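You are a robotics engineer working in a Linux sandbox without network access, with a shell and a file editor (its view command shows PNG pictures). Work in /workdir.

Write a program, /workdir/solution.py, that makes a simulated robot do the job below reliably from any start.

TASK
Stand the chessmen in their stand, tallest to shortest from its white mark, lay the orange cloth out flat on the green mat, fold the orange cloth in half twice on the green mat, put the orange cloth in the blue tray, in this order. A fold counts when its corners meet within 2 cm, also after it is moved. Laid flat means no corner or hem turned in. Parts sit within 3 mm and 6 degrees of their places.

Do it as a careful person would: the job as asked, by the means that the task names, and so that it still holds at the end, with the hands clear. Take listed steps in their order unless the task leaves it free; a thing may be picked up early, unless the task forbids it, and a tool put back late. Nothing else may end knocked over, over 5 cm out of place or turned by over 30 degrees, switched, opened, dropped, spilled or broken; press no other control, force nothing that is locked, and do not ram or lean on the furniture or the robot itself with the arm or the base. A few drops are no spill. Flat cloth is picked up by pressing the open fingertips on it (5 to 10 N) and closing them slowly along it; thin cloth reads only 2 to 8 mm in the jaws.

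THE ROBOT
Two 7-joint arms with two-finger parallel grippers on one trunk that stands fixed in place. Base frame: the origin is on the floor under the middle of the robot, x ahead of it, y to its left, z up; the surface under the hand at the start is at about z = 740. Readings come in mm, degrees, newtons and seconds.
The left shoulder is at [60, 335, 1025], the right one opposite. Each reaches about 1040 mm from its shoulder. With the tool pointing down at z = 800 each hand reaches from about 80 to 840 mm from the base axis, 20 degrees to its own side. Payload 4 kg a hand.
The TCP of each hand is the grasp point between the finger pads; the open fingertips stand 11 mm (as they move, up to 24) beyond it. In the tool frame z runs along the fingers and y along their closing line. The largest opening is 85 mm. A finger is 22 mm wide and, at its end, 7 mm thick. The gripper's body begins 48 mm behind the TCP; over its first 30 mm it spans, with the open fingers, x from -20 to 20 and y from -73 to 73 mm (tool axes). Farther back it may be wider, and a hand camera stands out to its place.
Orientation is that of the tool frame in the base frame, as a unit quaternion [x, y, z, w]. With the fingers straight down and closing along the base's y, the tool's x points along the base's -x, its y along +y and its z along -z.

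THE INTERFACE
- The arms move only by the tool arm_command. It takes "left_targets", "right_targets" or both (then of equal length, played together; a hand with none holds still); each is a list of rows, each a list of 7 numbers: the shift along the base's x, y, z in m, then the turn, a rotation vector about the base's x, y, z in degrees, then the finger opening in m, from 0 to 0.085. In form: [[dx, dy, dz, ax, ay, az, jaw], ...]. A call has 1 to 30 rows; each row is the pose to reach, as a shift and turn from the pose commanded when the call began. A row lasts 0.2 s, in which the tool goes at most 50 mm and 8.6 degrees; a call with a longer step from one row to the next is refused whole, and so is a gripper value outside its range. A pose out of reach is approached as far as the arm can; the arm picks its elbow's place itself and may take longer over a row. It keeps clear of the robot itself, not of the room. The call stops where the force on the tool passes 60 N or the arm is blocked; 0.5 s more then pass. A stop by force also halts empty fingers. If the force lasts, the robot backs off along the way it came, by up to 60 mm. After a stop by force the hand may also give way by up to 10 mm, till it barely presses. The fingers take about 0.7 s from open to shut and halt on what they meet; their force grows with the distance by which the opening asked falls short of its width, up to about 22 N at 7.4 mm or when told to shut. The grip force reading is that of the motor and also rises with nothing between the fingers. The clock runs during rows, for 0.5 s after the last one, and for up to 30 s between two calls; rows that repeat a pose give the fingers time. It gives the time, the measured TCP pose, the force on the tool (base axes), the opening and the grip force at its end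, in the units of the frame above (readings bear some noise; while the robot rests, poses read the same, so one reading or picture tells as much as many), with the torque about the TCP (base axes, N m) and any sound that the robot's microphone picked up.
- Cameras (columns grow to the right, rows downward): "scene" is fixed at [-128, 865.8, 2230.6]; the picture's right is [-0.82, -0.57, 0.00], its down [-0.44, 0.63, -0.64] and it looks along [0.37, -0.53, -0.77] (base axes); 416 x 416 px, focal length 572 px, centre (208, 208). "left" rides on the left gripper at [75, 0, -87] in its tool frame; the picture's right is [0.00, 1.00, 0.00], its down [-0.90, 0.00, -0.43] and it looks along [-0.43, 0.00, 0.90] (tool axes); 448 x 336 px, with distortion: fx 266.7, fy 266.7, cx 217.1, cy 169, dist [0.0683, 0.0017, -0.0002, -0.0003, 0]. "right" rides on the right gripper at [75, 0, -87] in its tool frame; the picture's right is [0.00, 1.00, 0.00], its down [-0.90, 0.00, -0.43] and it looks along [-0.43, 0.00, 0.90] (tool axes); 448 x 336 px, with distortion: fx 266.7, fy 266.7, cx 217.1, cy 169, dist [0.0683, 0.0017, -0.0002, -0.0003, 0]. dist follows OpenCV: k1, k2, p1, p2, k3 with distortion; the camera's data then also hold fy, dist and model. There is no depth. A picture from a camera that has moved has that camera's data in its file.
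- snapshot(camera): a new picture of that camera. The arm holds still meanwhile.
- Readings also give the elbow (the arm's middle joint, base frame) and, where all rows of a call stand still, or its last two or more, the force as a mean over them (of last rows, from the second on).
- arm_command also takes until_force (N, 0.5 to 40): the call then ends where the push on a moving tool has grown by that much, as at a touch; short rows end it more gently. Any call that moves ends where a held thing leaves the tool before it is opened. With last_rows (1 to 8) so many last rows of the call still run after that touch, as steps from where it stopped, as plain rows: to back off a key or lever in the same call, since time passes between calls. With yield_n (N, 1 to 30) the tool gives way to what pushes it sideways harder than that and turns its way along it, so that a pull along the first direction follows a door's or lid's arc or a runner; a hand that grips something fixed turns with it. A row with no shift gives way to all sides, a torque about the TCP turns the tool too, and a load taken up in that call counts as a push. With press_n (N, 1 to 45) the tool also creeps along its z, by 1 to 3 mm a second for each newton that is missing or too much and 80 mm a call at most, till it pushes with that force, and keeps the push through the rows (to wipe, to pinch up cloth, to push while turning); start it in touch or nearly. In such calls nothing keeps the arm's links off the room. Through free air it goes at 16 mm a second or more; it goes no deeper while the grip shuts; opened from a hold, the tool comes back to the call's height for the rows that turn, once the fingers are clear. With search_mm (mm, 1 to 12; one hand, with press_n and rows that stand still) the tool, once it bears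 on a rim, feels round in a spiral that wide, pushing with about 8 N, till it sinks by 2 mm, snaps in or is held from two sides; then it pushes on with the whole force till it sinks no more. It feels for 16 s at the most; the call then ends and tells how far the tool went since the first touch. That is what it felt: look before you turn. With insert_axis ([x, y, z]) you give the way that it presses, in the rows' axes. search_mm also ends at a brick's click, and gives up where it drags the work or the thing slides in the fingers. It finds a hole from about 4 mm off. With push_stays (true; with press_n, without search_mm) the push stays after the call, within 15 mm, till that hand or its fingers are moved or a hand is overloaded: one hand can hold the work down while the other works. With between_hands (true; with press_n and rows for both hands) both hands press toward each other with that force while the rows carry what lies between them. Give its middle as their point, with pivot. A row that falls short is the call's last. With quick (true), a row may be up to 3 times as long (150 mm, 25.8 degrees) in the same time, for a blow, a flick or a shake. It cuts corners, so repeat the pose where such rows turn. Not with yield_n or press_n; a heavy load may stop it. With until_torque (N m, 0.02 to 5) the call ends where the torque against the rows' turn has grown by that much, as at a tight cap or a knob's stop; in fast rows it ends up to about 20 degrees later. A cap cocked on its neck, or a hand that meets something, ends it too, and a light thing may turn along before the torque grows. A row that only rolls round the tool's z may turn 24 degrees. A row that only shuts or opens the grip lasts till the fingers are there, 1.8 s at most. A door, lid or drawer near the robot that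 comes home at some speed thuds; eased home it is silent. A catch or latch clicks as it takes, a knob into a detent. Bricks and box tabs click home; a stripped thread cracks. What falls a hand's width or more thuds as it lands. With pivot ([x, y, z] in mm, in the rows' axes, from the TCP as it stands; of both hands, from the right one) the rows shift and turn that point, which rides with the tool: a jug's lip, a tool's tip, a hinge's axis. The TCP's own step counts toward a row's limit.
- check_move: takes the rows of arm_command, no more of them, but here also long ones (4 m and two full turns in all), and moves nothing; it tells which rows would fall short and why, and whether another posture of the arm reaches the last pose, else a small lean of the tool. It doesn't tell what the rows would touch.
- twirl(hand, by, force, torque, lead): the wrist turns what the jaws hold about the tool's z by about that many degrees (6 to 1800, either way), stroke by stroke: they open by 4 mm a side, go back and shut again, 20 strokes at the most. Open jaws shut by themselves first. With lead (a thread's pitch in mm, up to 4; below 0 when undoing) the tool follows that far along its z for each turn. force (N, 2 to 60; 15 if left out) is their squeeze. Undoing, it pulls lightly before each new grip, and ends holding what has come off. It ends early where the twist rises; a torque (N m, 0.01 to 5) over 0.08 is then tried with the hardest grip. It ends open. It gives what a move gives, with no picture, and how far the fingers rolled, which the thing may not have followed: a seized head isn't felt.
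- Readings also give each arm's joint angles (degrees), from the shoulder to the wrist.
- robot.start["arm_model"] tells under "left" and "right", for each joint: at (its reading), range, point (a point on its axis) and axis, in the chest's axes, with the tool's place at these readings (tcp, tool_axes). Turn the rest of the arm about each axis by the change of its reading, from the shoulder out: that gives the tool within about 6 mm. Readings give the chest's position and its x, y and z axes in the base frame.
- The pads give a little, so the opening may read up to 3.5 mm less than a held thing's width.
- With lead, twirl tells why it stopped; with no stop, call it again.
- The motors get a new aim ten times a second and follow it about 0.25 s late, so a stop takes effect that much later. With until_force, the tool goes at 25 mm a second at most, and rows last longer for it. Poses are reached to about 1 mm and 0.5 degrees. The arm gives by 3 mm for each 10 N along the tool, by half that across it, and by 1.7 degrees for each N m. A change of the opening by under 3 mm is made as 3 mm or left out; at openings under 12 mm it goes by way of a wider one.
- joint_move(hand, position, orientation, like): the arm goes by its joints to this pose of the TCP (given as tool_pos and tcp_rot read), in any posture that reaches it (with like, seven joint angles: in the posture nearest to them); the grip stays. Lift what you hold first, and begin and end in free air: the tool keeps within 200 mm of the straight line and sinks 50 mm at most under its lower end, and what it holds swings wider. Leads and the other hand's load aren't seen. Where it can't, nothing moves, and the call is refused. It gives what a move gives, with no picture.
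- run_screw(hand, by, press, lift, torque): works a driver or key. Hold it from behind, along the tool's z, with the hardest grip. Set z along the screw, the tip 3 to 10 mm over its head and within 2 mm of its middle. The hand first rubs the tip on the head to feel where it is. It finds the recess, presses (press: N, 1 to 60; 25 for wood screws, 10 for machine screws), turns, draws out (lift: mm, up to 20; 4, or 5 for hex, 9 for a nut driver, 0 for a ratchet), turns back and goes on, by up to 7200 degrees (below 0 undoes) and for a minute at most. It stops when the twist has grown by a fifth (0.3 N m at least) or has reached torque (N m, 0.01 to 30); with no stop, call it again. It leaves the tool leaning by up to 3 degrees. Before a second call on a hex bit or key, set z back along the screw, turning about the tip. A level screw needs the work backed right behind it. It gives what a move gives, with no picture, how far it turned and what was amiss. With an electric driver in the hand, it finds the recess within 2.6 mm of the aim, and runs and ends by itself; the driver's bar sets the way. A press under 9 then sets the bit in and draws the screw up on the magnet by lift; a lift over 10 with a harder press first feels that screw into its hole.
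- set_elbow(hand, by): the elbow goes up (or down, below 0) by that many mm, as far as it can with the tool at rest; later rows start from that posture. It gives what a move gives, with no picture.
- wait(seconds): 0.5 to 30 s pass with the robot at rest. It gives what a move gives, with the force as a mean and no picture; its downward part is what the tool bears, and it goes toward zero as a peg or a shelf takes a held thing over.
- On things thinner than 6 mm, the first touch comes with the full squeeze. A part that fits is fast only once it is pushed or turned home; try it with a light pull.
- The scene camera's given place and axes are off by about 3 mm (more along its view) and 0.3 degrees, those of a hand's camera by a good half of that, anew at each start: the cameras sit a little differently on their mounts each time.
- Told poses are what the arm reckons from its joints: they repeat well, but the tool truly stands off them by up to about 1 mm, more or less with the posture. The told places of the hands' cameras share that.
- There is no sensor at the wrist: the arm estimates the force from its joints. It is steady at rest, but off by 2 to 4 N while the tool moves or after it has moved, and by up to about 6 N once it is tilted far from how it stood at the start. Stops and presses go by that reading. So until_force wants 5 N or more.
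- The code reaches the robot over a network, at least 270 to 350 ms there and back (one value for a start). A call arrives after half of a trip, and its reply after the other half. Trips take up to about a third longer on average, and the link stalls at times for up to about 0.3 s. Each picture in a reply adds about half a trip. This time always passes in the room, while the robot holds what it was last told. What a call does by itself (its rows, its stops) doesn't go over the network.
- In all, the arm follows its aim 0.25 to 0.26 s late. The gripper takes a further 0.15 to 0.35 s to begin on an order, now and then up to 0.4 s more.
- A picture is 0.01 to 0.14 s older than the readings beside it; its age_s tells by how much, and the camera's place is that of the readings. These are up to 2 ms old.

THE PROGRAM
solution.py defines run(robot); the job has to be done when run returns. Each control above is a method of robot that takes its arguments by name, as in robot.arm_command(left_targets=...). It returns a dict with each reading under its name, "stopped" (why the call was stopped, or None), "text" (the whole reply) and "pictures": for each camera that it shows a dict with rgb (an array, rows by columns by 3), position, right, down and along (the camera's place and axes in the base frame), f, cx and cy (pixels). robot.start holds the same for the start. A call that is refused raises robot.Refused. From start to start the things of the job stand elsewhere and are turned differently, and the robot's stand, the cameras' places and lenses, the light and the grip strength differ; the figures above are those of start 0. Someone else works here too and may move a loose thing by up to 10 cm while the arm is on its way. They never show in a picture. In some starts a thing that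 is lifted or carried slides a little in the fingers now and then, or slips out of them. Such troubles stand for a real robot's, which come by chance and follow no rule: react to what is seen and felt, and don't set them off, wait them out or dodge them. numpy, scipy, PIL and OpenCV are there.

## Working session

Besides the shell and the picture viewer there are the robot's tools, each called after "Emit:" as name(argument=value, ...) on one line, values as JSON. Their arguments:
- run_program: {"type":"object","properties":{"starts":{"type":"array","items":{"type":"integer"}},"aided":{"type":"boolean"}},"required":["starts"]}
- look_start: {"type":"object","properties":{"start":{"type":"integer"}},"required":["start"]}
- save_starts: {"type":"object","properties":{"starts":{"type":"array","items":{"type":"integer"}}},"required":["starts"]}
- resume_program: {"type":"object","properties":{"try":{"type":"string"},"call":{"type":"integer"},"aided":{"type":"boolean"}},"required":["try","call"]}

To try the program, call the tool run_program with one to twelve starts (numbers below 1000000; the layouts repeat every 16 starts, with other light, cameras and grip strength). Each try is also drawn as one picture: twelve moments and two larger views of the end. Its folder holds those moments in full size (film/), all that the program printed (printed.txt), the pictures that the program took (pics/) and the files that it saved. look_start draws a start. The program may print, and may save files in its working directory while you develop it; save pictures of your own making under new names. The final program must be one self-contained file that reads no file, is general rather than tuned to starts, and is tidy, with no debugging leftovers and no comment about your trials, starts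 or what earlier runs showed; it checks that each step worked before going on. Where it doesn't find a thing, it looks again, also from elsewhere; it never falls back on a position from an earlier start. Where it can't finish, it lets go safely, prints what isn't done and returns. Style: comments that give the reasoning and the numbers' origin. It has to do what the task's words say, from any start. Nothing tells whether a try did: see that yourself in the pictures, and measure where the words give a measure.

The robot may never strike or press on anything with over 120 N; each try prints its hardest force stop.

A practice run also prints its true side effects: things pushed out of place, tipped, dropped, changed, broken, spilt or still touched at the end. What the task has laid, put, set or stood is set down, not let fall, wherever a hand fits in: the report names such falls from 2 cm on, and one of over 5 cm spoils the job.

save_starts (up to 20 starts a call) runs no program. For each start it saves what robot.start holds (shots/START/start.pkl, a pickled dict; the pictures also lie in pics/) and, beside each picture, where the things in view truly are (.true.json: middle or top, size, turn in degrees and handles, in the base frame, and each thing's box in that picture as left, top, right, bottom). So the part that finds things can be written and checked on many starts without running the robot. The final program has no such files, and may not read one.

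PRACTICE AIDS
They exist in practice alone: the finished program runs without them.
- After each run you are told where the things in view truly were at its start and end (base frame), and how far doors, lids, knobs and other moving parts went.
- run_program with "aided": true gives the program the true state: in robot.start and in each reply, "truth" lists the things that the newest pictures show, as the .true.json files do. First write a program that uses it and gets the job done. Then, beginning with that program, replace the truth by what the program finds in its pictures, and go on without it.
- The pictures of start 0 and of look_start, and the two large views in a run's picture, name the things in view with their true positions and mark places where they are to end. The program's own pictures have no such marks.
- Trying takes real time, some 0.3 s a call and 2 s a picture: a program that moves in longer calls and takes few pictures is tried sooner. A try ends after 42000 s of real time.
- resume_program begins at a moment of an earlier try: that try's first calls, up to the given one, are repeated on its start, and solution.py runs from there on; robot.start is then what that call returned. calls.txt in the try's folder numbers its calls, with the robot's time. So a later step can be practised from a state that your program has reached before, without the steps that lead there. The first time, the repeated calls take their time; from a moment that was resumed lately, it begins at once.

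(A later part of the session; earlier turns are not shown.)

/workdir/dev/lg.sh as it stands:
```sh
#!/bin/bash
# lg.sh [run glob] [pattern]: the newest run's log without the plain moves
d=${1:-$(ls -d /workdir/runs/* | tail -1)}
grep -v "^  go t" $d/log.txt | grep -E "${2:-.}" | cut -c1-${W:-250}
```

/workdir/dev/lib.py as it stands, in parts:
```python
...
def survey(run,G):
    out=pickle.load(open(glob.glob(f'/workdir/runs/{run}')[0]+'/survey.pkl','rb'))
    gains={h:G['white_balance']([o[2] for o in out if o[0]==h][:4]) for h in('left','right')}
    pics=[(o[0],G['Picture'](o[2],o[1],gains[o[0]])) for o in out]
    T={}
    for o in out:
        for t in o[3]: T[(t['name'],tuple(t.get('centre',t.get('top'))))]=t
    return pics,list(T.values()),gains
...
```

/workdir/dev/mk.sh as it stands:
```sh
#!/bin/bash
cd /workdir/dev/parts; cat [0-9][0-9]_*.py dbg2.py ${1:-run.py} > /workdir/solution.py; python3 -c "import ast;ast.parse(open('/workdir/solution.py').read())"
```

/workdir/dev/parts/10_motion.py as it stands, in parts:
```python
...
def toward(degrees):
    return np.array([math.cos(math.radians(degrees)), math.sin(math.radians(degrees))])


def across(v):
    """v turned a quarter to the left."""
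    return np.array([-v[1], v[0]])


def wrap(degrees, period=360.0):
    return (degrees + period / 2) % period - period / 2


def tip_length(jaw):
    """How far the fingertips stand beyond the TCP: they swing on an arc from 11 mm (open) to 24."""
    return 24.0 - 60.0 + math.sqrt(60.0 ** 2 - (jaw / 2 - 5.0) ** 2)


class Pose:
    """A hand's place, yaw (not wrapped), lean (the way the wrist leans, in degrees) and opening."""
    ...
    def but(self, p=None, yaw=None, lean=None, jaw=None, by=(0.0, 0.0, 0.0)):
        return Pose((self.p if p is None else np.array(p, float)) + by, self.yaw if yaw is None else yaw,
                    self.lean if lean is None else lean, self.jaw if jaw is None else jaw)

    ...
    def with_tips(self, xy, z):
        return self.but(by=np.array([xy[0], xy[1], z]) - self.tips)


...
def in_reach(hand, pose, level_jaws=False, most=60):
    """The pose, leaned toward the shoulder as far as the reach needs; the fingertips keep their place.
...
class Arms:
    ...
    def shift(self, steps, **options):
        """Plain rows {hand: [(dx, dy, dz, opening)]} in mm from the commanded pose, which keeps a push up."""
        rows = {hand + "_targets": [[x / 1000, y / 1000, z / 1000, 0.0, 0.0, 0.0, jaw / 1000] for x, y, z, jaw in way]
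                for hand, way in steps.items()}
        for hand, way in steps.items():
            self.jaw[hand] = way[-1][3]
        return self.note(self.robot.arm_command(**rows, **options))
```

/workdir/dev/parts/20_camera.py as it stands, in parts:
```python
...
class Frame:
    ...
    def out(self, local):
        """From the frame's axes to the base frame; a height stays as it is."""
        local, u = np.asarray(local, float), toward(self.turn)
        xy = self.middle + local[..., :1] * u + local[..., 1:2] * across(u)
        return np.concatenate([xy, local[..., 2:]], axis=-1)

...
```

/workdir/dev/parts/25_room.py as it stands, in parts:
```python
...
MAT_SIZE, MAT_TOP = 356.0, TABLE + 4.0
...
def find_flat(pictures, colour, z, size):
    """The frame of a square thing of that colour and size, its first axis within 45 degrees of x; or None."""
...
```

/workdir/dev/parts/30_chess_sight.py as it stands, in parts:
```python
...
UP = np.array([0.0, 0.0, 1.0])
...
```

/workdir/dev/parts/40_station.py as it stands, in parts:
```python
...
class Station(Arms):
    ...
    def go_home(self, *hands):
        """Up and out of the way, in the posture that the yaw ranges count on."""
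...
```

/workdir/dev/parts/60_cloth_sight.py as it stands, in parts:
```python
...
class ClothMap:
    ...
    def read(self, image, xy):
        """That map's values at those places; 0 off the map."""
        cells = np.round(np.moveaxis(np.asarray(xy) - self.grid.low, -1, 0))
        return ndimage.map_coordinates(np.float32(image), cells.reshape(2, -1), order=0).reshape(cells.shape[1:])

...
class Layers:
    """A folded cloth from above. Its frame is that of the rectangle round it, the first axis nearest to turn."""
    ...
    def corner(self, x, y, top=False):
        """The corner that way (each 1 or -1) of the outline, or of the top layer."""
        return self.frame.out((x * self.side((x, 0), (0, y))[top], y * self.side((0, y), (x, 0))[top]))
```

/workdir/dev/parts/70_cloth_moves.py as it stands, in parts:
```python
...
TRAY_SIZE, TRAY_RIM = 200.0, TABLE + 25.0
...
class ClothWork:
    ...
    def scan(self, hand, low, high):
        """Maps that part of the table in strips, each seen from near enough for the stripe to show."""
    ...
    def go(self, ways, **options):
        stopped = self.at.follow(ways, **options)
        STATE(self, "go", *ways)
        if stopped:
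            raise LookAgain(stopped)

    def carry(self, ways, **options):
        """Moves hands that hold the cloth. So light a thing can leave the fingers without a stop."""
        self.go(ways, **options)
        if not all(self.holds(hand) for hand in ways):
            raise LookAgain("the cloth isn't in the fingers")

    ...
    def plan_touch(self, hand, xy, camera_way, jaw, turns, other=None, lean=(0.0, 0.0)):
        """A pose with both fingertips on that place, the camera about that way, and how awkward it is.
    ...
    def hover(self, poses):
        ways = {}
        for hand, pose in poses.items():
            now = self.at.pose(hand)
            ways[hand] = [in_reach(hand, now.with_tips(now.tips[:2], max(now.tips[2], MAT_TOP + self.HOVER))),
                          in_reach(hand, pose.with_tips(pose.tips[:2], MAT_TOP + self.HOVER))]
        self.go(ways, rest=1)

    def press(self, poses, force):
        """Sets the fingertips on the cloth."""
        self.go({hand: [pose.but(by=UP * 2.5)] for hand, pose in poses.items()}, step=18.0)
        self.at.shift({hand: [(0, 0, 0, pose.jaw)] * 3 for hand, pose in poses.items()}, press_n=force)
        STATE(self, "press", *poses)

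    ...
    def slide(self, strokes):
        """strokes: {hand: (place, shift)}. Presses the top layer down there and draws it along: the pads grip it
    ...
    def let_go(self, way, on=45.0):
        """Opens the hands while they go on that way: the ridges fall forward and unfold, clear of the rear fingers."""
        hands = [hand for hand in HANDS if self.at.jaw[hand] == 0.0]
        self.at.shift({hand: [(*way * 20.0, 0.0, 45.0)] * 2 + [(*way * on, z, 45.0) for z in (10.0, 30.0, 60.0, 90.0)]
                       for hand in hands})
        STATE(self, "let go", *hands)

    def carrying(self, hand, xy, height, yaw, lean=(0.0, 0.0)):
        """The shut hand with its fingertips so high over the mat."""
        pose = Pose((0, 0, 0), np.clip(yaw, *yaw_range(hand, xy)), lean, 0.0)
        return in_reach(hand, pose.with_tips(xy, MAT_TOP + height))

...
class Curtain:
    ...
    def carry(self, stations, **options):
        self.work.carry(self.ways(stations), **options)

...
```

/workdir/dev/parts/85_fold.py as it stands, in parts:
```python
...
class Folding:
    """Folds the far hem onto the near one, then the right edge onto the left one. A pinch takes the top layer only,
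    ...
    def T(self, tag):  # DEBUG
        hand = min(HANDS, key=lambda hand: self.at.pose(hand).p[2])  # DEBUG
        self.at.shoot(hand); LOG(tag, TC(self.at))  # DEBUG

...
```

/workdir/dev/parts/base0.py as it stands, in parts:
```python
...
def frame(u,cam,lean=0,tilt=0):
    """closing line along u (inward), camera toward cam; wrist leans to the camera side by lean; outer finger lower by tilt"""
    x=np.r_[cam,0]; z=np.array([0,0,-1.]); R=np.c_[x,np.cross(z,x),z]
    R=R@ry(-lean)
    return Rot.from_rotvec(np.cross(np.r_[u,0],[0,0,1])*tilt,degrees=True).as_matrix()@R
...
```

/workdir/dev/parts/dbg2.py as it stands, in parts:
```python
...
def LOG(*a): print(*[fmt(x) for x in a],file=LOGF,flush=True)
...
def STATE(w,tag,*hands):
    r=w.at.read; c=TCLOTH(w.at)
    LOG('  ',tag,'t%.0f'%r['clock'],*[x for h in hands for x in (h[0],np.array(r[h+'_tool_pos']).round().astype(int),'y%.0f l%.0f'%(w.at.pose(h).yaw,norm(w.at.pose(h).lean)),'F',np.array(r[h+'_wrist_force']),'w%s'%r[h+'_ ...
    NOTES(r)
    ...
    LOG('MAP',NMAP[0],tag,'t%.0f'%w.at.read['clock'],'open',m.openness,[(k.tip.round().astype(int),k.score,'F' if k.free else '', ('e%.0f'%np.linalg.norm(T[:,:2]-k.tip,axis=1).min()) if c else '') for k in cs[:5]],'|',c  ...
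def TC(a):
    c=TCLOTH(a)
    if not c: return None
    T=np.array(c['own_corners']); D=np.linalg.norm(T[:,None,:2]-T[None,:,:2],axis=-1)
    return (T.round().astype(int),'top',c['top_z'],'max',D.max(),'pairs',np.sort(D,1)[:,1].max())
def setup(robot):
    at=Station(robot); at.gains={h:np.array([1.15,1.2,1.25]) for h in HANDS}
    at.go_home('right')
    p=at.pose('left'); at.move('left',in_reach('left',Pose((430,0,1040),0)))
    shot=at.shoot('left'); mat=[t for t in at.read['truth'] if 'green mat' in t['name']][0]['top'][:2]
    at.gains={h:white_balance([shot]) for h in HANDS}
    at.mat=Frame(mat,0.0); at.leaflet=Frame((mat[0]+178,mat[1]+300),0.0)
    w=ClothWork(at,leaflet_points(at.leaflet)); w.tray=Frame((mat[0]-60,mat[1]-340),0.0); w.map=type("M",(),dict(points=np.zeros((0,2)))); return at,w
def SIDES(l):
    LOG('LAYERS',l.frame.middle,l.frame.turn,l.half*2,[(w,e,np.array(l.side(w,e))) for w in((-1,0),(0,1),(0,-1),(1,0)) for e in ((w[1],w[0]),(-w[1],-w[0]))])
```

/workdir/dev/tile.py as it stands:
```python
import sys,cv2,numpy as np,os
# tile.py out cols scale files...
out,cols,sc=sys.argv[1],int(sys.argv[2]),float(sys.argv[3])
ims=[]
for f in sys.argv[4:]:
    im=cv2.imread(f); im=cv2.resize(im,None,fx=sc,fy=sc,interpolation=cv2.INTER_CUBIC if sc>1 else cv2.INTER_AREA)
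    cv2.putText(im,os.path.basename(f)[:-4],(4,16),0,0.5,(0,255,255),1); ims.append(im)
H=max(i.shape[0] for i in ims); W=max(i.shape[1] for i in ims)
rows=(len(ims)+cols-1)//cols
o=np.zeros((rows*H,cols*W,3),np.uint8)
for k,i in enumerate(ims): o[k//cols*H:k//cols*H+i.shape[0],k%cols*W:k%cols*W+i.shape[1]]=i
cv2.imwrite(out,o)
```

View /workdir/dev/v.png

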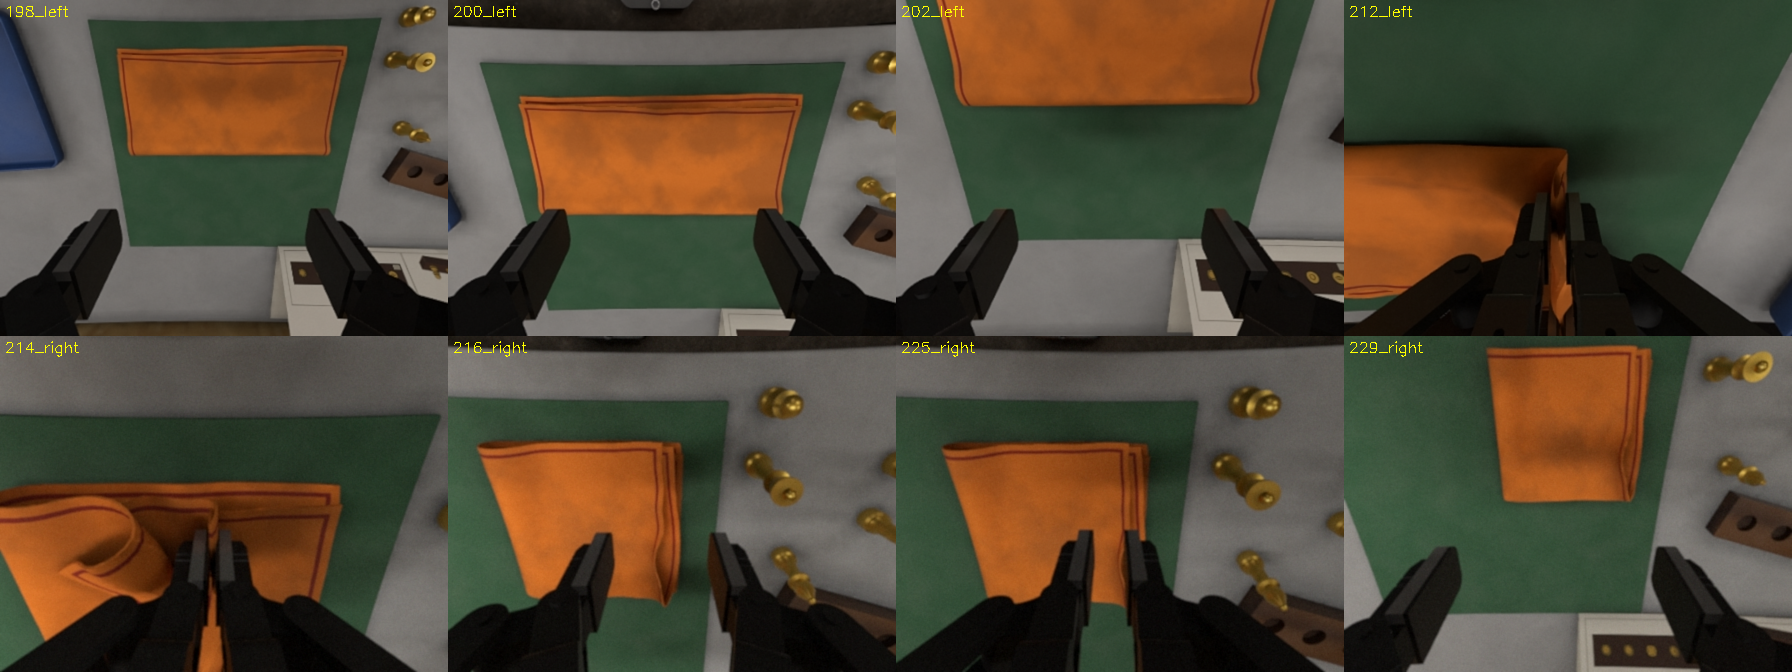

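```bash
cd /workdir && tail -1 runs/050_start2/calls.txt && cat >> dev/parts/85_fold.py <<'E'

    def look_at(self, middle):
        return Layers(self.work.scan("right", middle - (75.0, 100.0), middle + (75.0, 100.0)), self.at.mat.turn)

    def iron(self, packet):
        way = []
        for x in (-55.0, -11.0, 33.0, 60.0):
            xy = packet.frame.out((x, -packet.half[1] + 14.0))
            pose = Pose((0, 0, 0), -90.0 + packet.frame.turn, jaw=14.0).with_tips(xy, MAT_TOP + 2.0)
            way += [in_reach("right", pose.but(by=UP * z)) for z in (45.0, 45.0, 15.0, 0.0, 0.0, 0.0, 15.0, 45.0)]
        self.work.hover({"right": way[0]})
        self.work.go({"right": way})
        self.T("IRONED")  # DEBUG

    def pack(self, packet):
        work = self.work
        views = [(*work.tray.middle + (x, 0.0), 0.0) for x in (-40.0,)]
        work.tray = tray = find_flat(self.at.survey("right", 0, views), blue, TRAY_RIM - 5.0, TRAY_SIZE)
        LOG("tray", tray.middle, tray.turn)
        inward = across(toward(packet.frame.turn))
        crease = (packet.corner(-1, -1) + packet.corner(1, -1)) / 2
        pose, cost = work.plan_touch("right", crease + inward * (GATHER - 22.5), across(inward), work.SWEEP_JAW, {0: 0.0}, None, -inward * TILT)
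        work.hover({"right": pose})
        work.press({"right": pose.but(by=UP * 3.0)}, 8.0)
        self.T("PRESSED3")  # DEBUG
        first, jaws = work.SWEEP_JAW, [*np.arange(work.SWEEP_JAW - 3.0, 11.0, -3.0), *[0.0] * 5]
        self.at.shift({"right": [(*inward * (first - jaw) * 0.5, tip_length(jaw) - tip_length(first), jaw) for jaw in jaws]})
        STATE(work, "swept", "right")
        self.T("SWEPT3")  # DEBUG
        start, turn = crease + inward * GATHER, pose.yaw + wrap(tray.turn - packet.frame.turn, 90.0)
        way = [work.carrying("right", start - inward * along, height, pose.yaw) for along, height in ((5.0, 15.0), (35.0, 45.0))]
        work.carry({"right": way}, step=20.0)
        self.T("LIFTED3")  # DEBUG
        way = [work.carrying("right", tray.out((0.0, y)), height, turn) for y, height in ((170.0, 46.0), (50.0, 46.0))]
        work.carry({"right": way}, step=20.0)
        self.T("OVER3")  # DEBUG
        work.carry({"right": [work.carrying("right", tray.out((0.0, y)), height, turn) for y, height in ((0.0, 31.0), (-30.0, 12.0), (-38.0, 6.0))]}, step=15.0)
        self.T("DOWN3")  # DEBUG
        work.let_go(-across(toward(tray.turn)) * 0.9, 20.0)
        return self.look_at(tray.middle)
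E
cat > dev/parts/e6.py <<'E'
GATHER,TILT=37.0,3.0
def run(robot):
    at,w=setup(robot); f=Folding(w); at.go_home('left')
    m=np.array([435.0,90.0])
    p=f.look_at(m); SIDES(p)
    w.slide({'right':(np.array([390.0,125.0]),np.array([5.0,11.0]))})
    p=f.look_at(m); SIDES(p)
    SIDES(f.pack(p))
E
sed -i 's/^def TC(a):/def TC(a,ref=None):/; s/return (T.round().astype(int),.top.,c\[.top_z.\],.max.,D.max(),.pairs.,np.sort(D,1)\[:,1\].max())/return (T.round().astype(int),"top",c["top_z"],"max",D.max(),"pairs",np.sort(D,1)[:,1].max())+(((T-T[np.argmin(T[:,2])]).round().astype(int),) if D.max()<60 else ())/' dev/parts/dbg2.py; bash dev/mk.sh e6.py; python3 dev/undef.py
```

```text
189 382.1 s snapshot
```

Emit:
resume_program(try="050_start2", call=189, aided=true)

```text
start 2: the program ran to its end; ended at 446 s after 32 calls; force stops 0; side effects: none; picture: runs/051_start2/film.png
truly, at the start (base frame, mm): walnut display stand middle [564.0, 392.0, 750.0], turned -107.0 degrees; brass king middle [429.0, 331.0, 780.0], turned -112.0 degrees; brass queen middle [379.0, 227.0, 775.0], turned -27.0 degrees; brass bishop middle [470.0, 264.0, 770.0], turned 26.0 degrees; brass rook middle [381.0, 334.0, 765.0], turned -32.0 degrees; brass pawn middle [333.0, 231.0, 761.0], turned 56.0 degrees; brass pawn middle [425.0, 479.0, 761.0], turned -101.0 degrees; orange cloth middle [726.0, -320.0, 758.0], its own corners [[649.0, -272.0, 743.0], [640.0, -360.0, 753.0], [825.0, -323.0, 743.0], [736.0, -219.0, 743.0]], 32% lying open; green mat top [512.0, 20.0, 744.0], turned 90.0 degrees; blue tray top [431.0, -339.0, 744.0], turned 94.0 degrees; blue tray middle [431.0, -339.0, 752.0], turned -86.0 degrees; chessmen leaflet middle [786.0,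 320.0, 873.0], turned -90.0 degrees
truly, at the end (base frame, mm): walnut display stand middle [564.0, 392.0, 750.0], turned -107.0 degrees; brass king middle [429.0, 331.0, 780.0], turned -112.0 degrees; brass queen middle [379.0, 227.0, 775.0], turned -27.0 degrees; brass bishop middle [470.0, 264.0, 770.0], turned 26.0 degrees; brass rook middle [381.0, 334.0, 765.0], turned -32.0 degrees; brass pawn middle [333.0, 231.0, 761.0], turned 56.0 degrees; brass pawn middle [425.0, 479.0, 761.0], turned -101.0 degrees; orange cloth middle [432.0, -329.0, 749.0], its own corners [[374.0, -248.0, 747.0], [366.0, -250.0, 745.0], [358.0, -280.0, 750.0], [373.0, -254.0, 754.0]], 28% lying open; green mat top [512.0, 20.0, 744.0], turned 90.0 degrees; blue tray top [431.0, -339.0, 744.0], turned 94.0 degrees; blue tray middle [431.0, -339.0, 752.0], turned -86.0 degrees
```

```bash
cd /workdir && W=300 dev/lg.sh "" "^[A-Za-z]|swept|lifted";  R=$(ls -d runs/* | tail -1); python3 dev/tile.py dev/v.png 4 1.0 $(ls $R/pics/*.png | tail -8)
```

```text
MAP 1 scan t400 open 0.26 [[[357 151] 0.50  e3] [[360 155] 0.24  e4]] | [[[370 168 747] [362 165 745] [360 151 749] [362 160 751]] 780.00 0.26]
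LAYERS [434.5 92.5] 0.00 [153. 151.] [[[-1 0] [0 -1] [75. 74.5]] [[-1 0] [0 1] [77. 77.5]] [[0 1] [1 0] [75. 63.5]] [[0 1] [-1 0] [74. 60.5]] [[0 -1] [-1 0] [76. nan]] [[0 -1] [1 0] [76. nan]] [[1 0] [0 1] [75. nan]] [[1 0] [0 -1] [76.5 nan]]]
slide {'right': (array([390., 125.]), array([5., 11.]))}
MAP 2 scan t414 open 0.26 [[[362 161] 0.99 F e1]] | [[[370 168 747] [362 165 745] [364 161 751] [363 161 749]] 776.00 0.26]
LAYERS [435.3 92.8] -0.86 [153.4 151.3] [[[-1 0] [0 -1] [75.2 73.7]] [[-1 0] [0 1] [76.2 74.7]] [[0 1] [1 0] [75.1 67.6]] [[0 1] [-1 0] [73.1 67.6]] [[0 -1] [-1 0] [76.1 nan]] [[0 -1] [1 0] [75.1 nan]] [[1 0] [0 1] [76.2 nan]] [[1 0] [0 -1] [77.2 nan]]]
tray [432. -342.] 4.20
PRESSED3 [[[370 168 747] [362 165 745] [364 161 751] [363 161 749]] top 777.00 max 9.90 pairs 8.54 [[8 3 2] [0 0 0] [2 -4 6] [1 -4 4]]]
  swept t430 r [439 52 774] y-1 l3 F [2.6 -1.5 10.1] w5.1
SWEPT3 [[[369 178 747] [361 175 745] [359 158 749] [364 173 752]] top 780.00 max 22.36 pairs 15.81 [[8 3 2] [0 0 0] [-2 -17 4] [3 -2 7]]]
LIFTED3 [[[366 144 747] [358 140 745] [351 117 749] [361 138 754]] top 805.00 max 30.89 pairs 23.26 [[8 4 2] [0 0 0] [-7 -23 4] [3 -2 9]]]
OVER3 [[[354 -177 743] [346 -182 741] [340 -207 745] [349 -183 747]] top 811.00 max 33.11 pairs 25.63 [[8 5 2] [0 0 0] [-6 -25 4] [3 -1 6]]]
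DOWN3 [[[374 -249 767] [366 -248 762] [360 -267 750] [371 -251 766]] top 785.00 max 22.80 pairs 19.42 [[14 18 17] [6 19 12] [0 0 0] [11 16 16]]]
MAP 3 scan t445 open 0.27 [[[371 -249] 0.57 F e4] [[497 -274] 0.51  e126] [[355 -280] 0.50  e3] [[357 -280] 0.45  e1] [[374 -249] 0.33  e1]] | [[[374 -248 747] [366 -250 745] [358 -280 750] [373 -254 754]] 780.00 0.28]
LAYERS [434.5 -331. ] 0.00 [155. 162.] [[[-1 0] [0 -1] [74. 74.5]] [[-1 0] [0 1] [73.5 nan]] [[0 1] [1 0] [74.5 60. ]] [[0 1] [-1 0] [80.5 51. ]] [[0 -1] [-1 0] [80.5 nan]] [[0 -1] [1 0] [77.5 nan]] [[1 0] [0 1] [76.5 nan]] [[1 0] [0 -1] [75. nan]]]
```

View /workdir/dev/v.png

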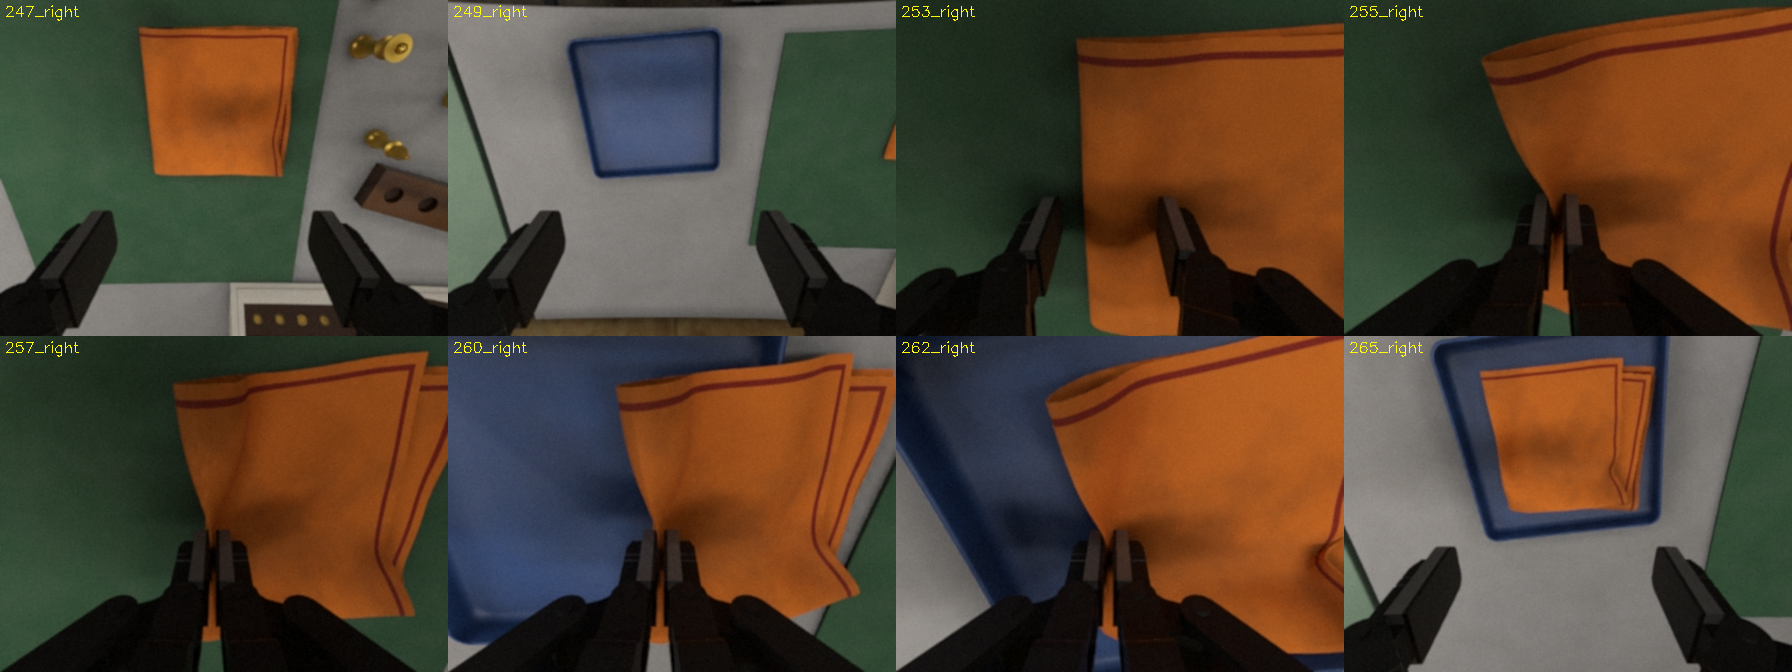

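```bash
cd /workdir && grep -n "" runs/051_start2/calls.txt | sed -n 198,208p | cut -d: -f2; python3 - <<'E'
p='dev/parts/85_fold.py'; s=open(p).read()
s=s.replace("(first - jaw) * 0.5, tip_length","(first - jaw) * GAIN, tip_length").replace("((0.0, 31.0), (-30.0, 12.0), (-38.0, 6.0))","((0.0, 31.0), (-38.0, 12.0), (-48.0, 6.0))")
s=s.replace("        work.let_go(-across(toward(tray.turn)) * 0.9, 20.0)\n","        self.at.shift({\"right\": [(*-across(toward(tray.turn)) * 10.0, z, 28.0) for z in (0.0, 0.0, 0.0, 10.0, 30.0, 60.0, 90.0)]})\n")
s=s.replace("work.press({\"right\": pose.but(by=UP * 3.0)}, 8.0)","work.press({\"right\": pose.but(by=UP * 3.0)}, FORCE)")
open(p,'w').write(s)
E
cat > dev/parts/e6.py <<'E'
GATHER,TILT,GAIN,FORCE=37.0,3.0,0.9,8.0
def run(robot):
    at,w=setup(robot); f=Folding(w); at.go_home('left')
    m=np.array([435.0,90.0])
    SIDES(f.pack(f.look_at(m)))
E
bash dev/mk.sh e6.py
```

```text
198 405.6 s arm_command
199 407.1 s arm_command
200 408.9 s arm_command
201 411.0 s arm_command
202 412.1 s arm_command
203 413.7 s arm_command
204 414.1 s snapshot
205 418.0 s arm_command
206 418.4 s snapshot
207 422.4 s arm_command
208 424.3 s arm_command
```

```bash
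cd /workdir && wc -l dev/parts/*.py && cat dev/parts/85_fold.py && cat dev/parts/e6.py && cat dev/parts/dbg2.py
```

```text
   198 dev/parts/10_motion.py
   172 dev/parts/20_camera.py
    75 dev/parts/25_room.py
   280 dev/parts/30_chess_sight.py
    82 dev/parts/40_station.py
   330 dev/parts/50_chess.py
   182 dev/parts/60_cloth_sight.py
   241 dev/parts/70_cloth_moves.py
   189 dev/parts/80_spread.py
   132 dev/parts/85_fold.py
   166 dev/parts/base0.py
    16 dev/parts/dbg.py
    54 dev/parts/dbg2.py
    21 dev/parts/e1.py
    14 dev/parts/e2.py
    28 dev/parts/e3.py
    20 dev/parts/e4.py
     5 dev/parts/e5.py
     5 dev/parts/e6.py
    32 dev/parts/e6a.py
    16 dev/parts/e7.py
     8 dev/parts/exp1.py
     5 dev/parts/run.py
  2271 total


# ---- Steps 3 and 4: the folds, and the way into the tray

class Folding:
    """Folds the far hem onto the near one, then the right edge onto the left one. A pinch takes the top layer only,
    so the second fold goes layer by layer, and each corner is set right while it lies on top."""
    GATHERED = 47.0                         # from an edge to the inner finger; the outer one just stands on the edge
    UNFOLDS = 54.0                          # how far beyond the fingertips that edge comes to lie

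    def __init__(self, work):
        self.work, self.at = work, work.at

    def plan_edge(self, hand, place, way, camera_way, lean, other):
        """The pose to gather an edge from at that place; the hand leans toward its camera."""
        work = self.work
        return work.plan_touch(hand, place + way * (self.GATHERED - work.SWEEP_JAW / 2), camera_way, work.SWEEP_JAW,
                               {0: 0.0}, other, camera_way * lean)

    def turn_over(self, poses, holds, goals, under):
        """Carries an edge over in an arc, its points holds onto goals. under: the height of what lies there."""
        work, way = self.work, unit(sum(goals.values()) - sum(holds.values()))
        work.hover(poses)
        work.pinch(poses, way)
        self.T("PINCHED")  # DEBUG
        ways = {}
        for hand, pose in poses.items():
            start, end = self.at.pose(hand).tips[:2], goals[hand] - way * self.UNFOLDS
            top = norm(goals[hand] - holds[hand]) / 2 - self.GATHERED
            ways[hand] = [in_reach(hand, pose.but(jaw=0.0).with_tips(start + (end - start) * part, MAT_TOP + under + height))
                          for part, height in ((0.3, top), (0.6, top), (0.93, 25.0), (1.0, 5.0))]
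        work.carry(ways, step=25.0, rest=1)
        self.T("OVER")  # DEBUG
        work.let_go(way)
        self.T("LET GO")  # DEBUG

    def T(self, tag):  # DEBUG
        hand = min(HANDS, key=lambda hand: self.at.pose(hand).p[2])  # DEBUG
        self.at.shoot(hand); LOG(tag, TC(self.at))  # DEBUG

    def once(self, flat):
        far, near = dict(zip(HANDS, flat.tips[::3])), dict(zip(HANDS, flat.tips[1:3]))
        way = unit(sum(near.values()) - sum(far.values()))
        holds, goals = ({hand: ends[hand] + unit(ends[OTHER[hand]] - ends[hand]) * Outline.HOLD for hand in HANDS}
                        for ends in (far, near))
        poses = {hand: self.plan_edge(hand, holds[hand], way, across(way) * SIDE[hand], 0.0, self.at.home(OTHER[hand]))[0]
                 for hand in HANDS}
        self.turn_over(poses, holds, goals, 2.0)
        self.work.slide({hand: (goals[hand] - way * 25.0, np.zeros(2)) for hand in HANDS})
        self.T("PATTED")  # DEBUG

    def upper(self, half):
        work, plans = self.work, []
        u = toward(half.frame.turn)
        way = across(u)
        holds = [half.corner(-1, -1, True) + u * 22.0, half.corner(1, -1) - u * 22.0 + way * 3.0]
        stack = (half.corner(-1, 1) + half.corner(-1, 1, True)) / 2
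        goals = [stack + u * 22.0, stack + u * (22.0 + (holds[1] - holds[0]) @ u)]
        for hands in (HANDS, HANDS[::-1]):
            poses, cost = {}, 0.0
            for hand, hold, goal, camera_way, lean in zip(hands, holds, goals, (-u, u), (0.0, 12.0)):
                poses[hand], awkward = self.plan_edge(hand, hold, way, camera_way, lean, poses.get(hands[0], self.at.home(hands[1])))
                cost += awkward + (poses[hand] is not None and max(strain(hand, poses[hand].with_tips(goal, MAT_TOP + 60.0)) + 50.0, 0.0) / 10.0)
            plans.append((cost, poses, dict(zip(hands, holds)), dict(zip(hands, goals))))
        LOG("fold 2", [plan[0] for plan in plans], holds, goals)
        cost, poses, holds, goals = min(plans, key=lambda plan: plan[0])
        # The hands turn while they are still apart, each on its own side.
        self.at.go_home(*HANDS)
        work.go({hand: [in_reach(hand, pose.but(by=(0.0, 150.0 * SIDE[hand], 170.0)))] for hand, pose in poses.items()})
        self.turn_over(poses, holds, goals, 5.0)
        work.go({hand: [in_reach(hand, self.at.pose(hand).but(by=(0.0, 120.0 * SIDE[hand], 80.0)))] for hand in HANDS})
        self.at.go_home("left")
        work.slide({"right": (stack + (u - way) * 22.0, np.zeros(2))})
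        self.T("PATTED")  # DEBUG
        return Corner(stack, [u, -way], 1.0, True)

    def lower(self, stack):
        work = self.work
        middle = stack.inside(110.0)
        cloth = work.scan("right", middle - (75.0, 100.0), middle + (75.0, 100.0))
        strays = [corner for corner in cloth.corners() if corner.score > SURE and norm(corner.tip - stack.tip) > 60.0
                  and corner.inward @ unit(stack.tip - corner.tip) > 0.7]
        stray = strays[0]
        way = unit(stack.tip - stray.tip)
        hold, goal = stray.inside(11.0), stack.inside(11.0)
        pose, cost = min((self.plan_edge("right", hold, way, across(way) * side, 0.0, None) for side in (1, -1)),
                         key=lambda plan: plan[1])
        LOG("stray", stray.tip, stray.inward, way, cost)
        self.turn_over({"right": pose}, {"right": hold}, {"right": goal}, 9.0)
        work.slide({"right": (stack.inside(30.0), np.zeros(2))})
        self.T("PATTED")  # DEBUG
        return Layers(work.scan("right", middle - (75.0, 100.0), middle + (75.0, 100.0)), self.at.mat.turn)

    def look_at(self, middle):
        return Layers(self.work.scan("right", middle - (75.0, 100.0), middle + (75.0, 100.0)), self.at.mat.turn)

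    def iron(self, packet):
        way = []
        for x in (-55.0, -11.0, 33.0, 60.0):
            xy = packet.frame.out((x, -packet.half[1] + 14.0))
            pose = Pose((0, 0, 0), -90.0 + packet.frame.turn, jaw=14.0).with_tips(xy, MAT_TOP + 2.0)
            way += [in_reach("right", pose.but(by=UP * z)) for z in (45.0, 45.0, 15.0, 0.0, 0.0, 0.0, 15.0, 45.0)]
        self.work.hover({"right": way[0]})
        self.work.go({"right": way})
        self.T("IRONED")  # DEBUG

    def pack(self, packet):
        work = self.work
        views = [(*work.tray.middle + (x, 0.0), 0.0) for x in (-40.0,)]
        work.tray = tray = find_flat(self.at.survey("right", 0, views), blue, TRAY_RIM - 5.0, TRAY_SIZE)
        LOG("tray", tray.middle, tray.turn)
        inward = across(toward(packet.frame.turn))
        crease = (packet.corner(-1, -1) + packet.corner(1, -1)) / 2
        pose, cost = work.plan_touch("right", crease + inward * (GATHER - 22.5), across(inward), work.SWEEP_JAW, {0: 0.0}, None, -inward * TILT)
        work.hover({"right": pose})
        work.press({"right": pose.but(by=UP * 3.0)}, FORCE)
        self.T("PRESSED3")  # DEBUG
        first, jaws = work.SWEEP_JAW, [*np.arange(work.SWEEP_JAW - 3.0, 11.0, -3.0), *[0.0] * 5]
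        self.at.shift({"right": [(*inward * (first - jaw) * GAIN, tip_length(jaw) - tip_length(first), jaw) for jaw in jaws]})
        STATE(work, "swept", "right")
        self.T("SWEPT3")  # DEBUG
        start, turn = crease + inward * GATHER, pose.yaw + wrap(tray.turn - packet.frame.turn, 90.0)
        way = [work.carrying("right", start - inward * along, height, pose.yaw) for along, height in ((5.0, 15.0), (35.0, 45.0))]
        work.carry({"right": way}, step=20.0)
        self.T("LIFTED3")  # DEBUG
        way = [work.carrying("right", tray.out((0.0, y)), height, turn) for y, height in ((170.0, 46.0), (50.0, 46.0))]
        work.carry({"right": way}, step=20.0)
        self.T("OVER3")  # DEBUG
        work.carry({"right": [work.carrying("right", tray.out((0.0, y)), height, turn) for y, height in ((0.0, 31.0), (-38.0, 12.0), (-48.0, 6.0))]}, step=15.0)
        self.T("DOWN3")  # DEBUG
        self.at.shift({"right": [(*-across(toward(tray.turn)) * 10.0, z, 28.0) for z in (0.0, 0.0, 0.0, 10.0, 30.0, 60.0, 90.0)]})
        return self.look_at(tray.middle)
GATHER,TILT,GAIN,FORCE=37.0,3.0,0.9,8.0
def run(robot):
    at,w=setup(robot); f=Folding(w); at.go_home('left')
    m=np.array([435.0,90.0])
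    SIDES(f.pack(f.look_at(m)))

import re,pickle
np.set_printoptions(precision=1,suppress=True,linewidth=250)
LOGF=open('log.txt','w')
def fmt(v):
    if isinstance(v,(float,np.floating)): return '%.2f'%v
    if isinstance(v,(list,tuple)): return '['+' '.join(fmt(x) for x in v)+']'
    return re.sub(r'\s+',' ',str(v)).replace('[ ','[')
def LOG(*a): print(*[fmt(x) for x in a],file=LOGF,flush=True)
def NOTES(r):
    for l in r['text'].split('\n'):
        if not l.startswith(('left_','right_','chest','clock','taken')) and 'joints allow' not in l and 'as much as was asked' not in l: LOG('    >',l[:200])
def TRUE(a,tag,name,*v):
    r=a.read; h='left'
    t=[(np.array(x['centre']),x['tilt'] if 'brass' in x['name'] else x['yaw']) for x in r.get('truth',[]) if ('brass' in x['name'] and name in x['name']) or 'stand' in x['name']]
    LOG(tag,name,'t%.0f'%r['clock'],np.array(r[h+'_tool_pos']),'w%s'%r[h+'_width'],*v,'|',t)
    NOTES(r)
def TCLOTH(a):
    t=[x for x in a.read.get('truth',[]) if 'cloth' in x['name']]
    return t[0] if t else None
def STATE(w,tag,*hands):
    r=w.at.read; c=TCLOTH(w.at)
    LOG('  ',tag,'t%.0f'%r['clock'],*[x for h in hands for x in (h[0],np.array(r[h+'_tool_pos']).round().astype(int),'y%.0f l%.0f'%(w.at.pose(h).yaw,norm(w.at.pose(h).lean)),'F',np.array(r[h+'_wrist_force']),'w%s'%r[h+'_width'])])
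    NOTES(r)
NMAP=[0]
def MAP(w,m,tag,pictures=None):
    c=TCLOTH(w.at); cs=m.corners(); NMAP[0]+=1
    a=np.ascontiguousarray(m.rgb.copy())
    px=lambda p:tuple(int(round(v)) for v in (np.array(p[:2])-m.grid.low)[::-1])
    for k in cs:
        if k.score>0.3:
            for h in k.hems: cv2.line(a,px(k.tip),px(k.tip+h*22),(0,255,0) if k.free else (0,255,255),1)
            cv2.putText(a,'%.2f'%k.score,px(k.tip+[-4,4]),0,0.45,(255,255,255),1)
    T=np.array(c['own_corners']) if c else None
    for t in (T if c else []): cv2.circle(a,px(t),4,(255,0,255),1)
    cv2.putText(a,'%d %s t%.0f o%.2f'%(NMAP[0],tag,w.at.read['clock'],m.openness),(3,a.shape[0]-6),0,0.5,(255,255,0),1)
    cv2.imwrite('map_%03d_%s.jpg'%(NMAP[0],tag),np.clip(a,0,255).astype(np.uint8)[...,::-1],[1,90])
    if pictures: pickle.dump(dict(pics=[dict(p.__dict__,rgb=np.float16(p.rgb),soft=None,brass=None,free=np.uint8(p.free)) for p in pictures],low=m.grid.low,shape=m.cloth.shape,truth=c,mat=w.at.mat.middle),open('map_%03d_%s.pkl'%(NMAP[0],tag),'wb'))
    LOG('MAP',NMAP[0],tag,'t%.0f'%w.at.read['clock'],'open',m.openness,[(k.tip.round().astype(int),k.score,'F' if k.free else '', ('e%.0f'%np.linalg.norm(T[:,:2]-k.tip,axis=1).min()) if c else '') for k in cs[:5]],'|',c and (T.round().astype(int),c['top_z'],c['lies_open']))
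def TC(a,ref=None):
    c=TCLOTH(a)
    if not c: return None
    T=np.array(c['own_corners']); D=np.linalg.norm(T[:,None,:2]-T[None,:,:2],axis=-1)
    return (T.round().astype(int),"top",c["top_z"],"max",D.max(),"pairs",np.sort(D,1)[:,1].max())+(((T-T[np.argmin(T[:,2])]).round().astype(int),) if D.max()<60 else ())
def setup(robot):
    at=Station(robot); at.gains={h:np.array([1.15,1.2,1.25]) for h in HANDS}
    at.go_home('right')
    p=at.pose('left'); at.move('left',in_reach('left',Pose((430,0,1040),0)))
    shot=at.shoot('left'); mat=[t for t in at.read['truth'] if 'green mat' in t['name']][0]['top'][:2]
    at.gains={h:white_balance([shot]) for h in HANDS}
    at.mat=Frame(mat,0.0); at.leaflet=Frame((mat[0]+178,mat[1]+300),0.0)
    w=ClothWork(at,leaflet_points(at.leaflet)); w.tray=Frame((mat[0]-60,mat[1]-340),0.0); w.map=type("M",(),dict(points=np.zeros((0,2)))); return at,w
def SIDES(l):
    LOG('LAYERS',l.frame.middle,l.frame.turn,l.half*2,[(w,e,np.array(l.side(w,e))) for w in((-1,0),(0,1),(0,-1),(1,0)) for e in ((w[1],w[0]),(-w[1],-w[0]))])
```

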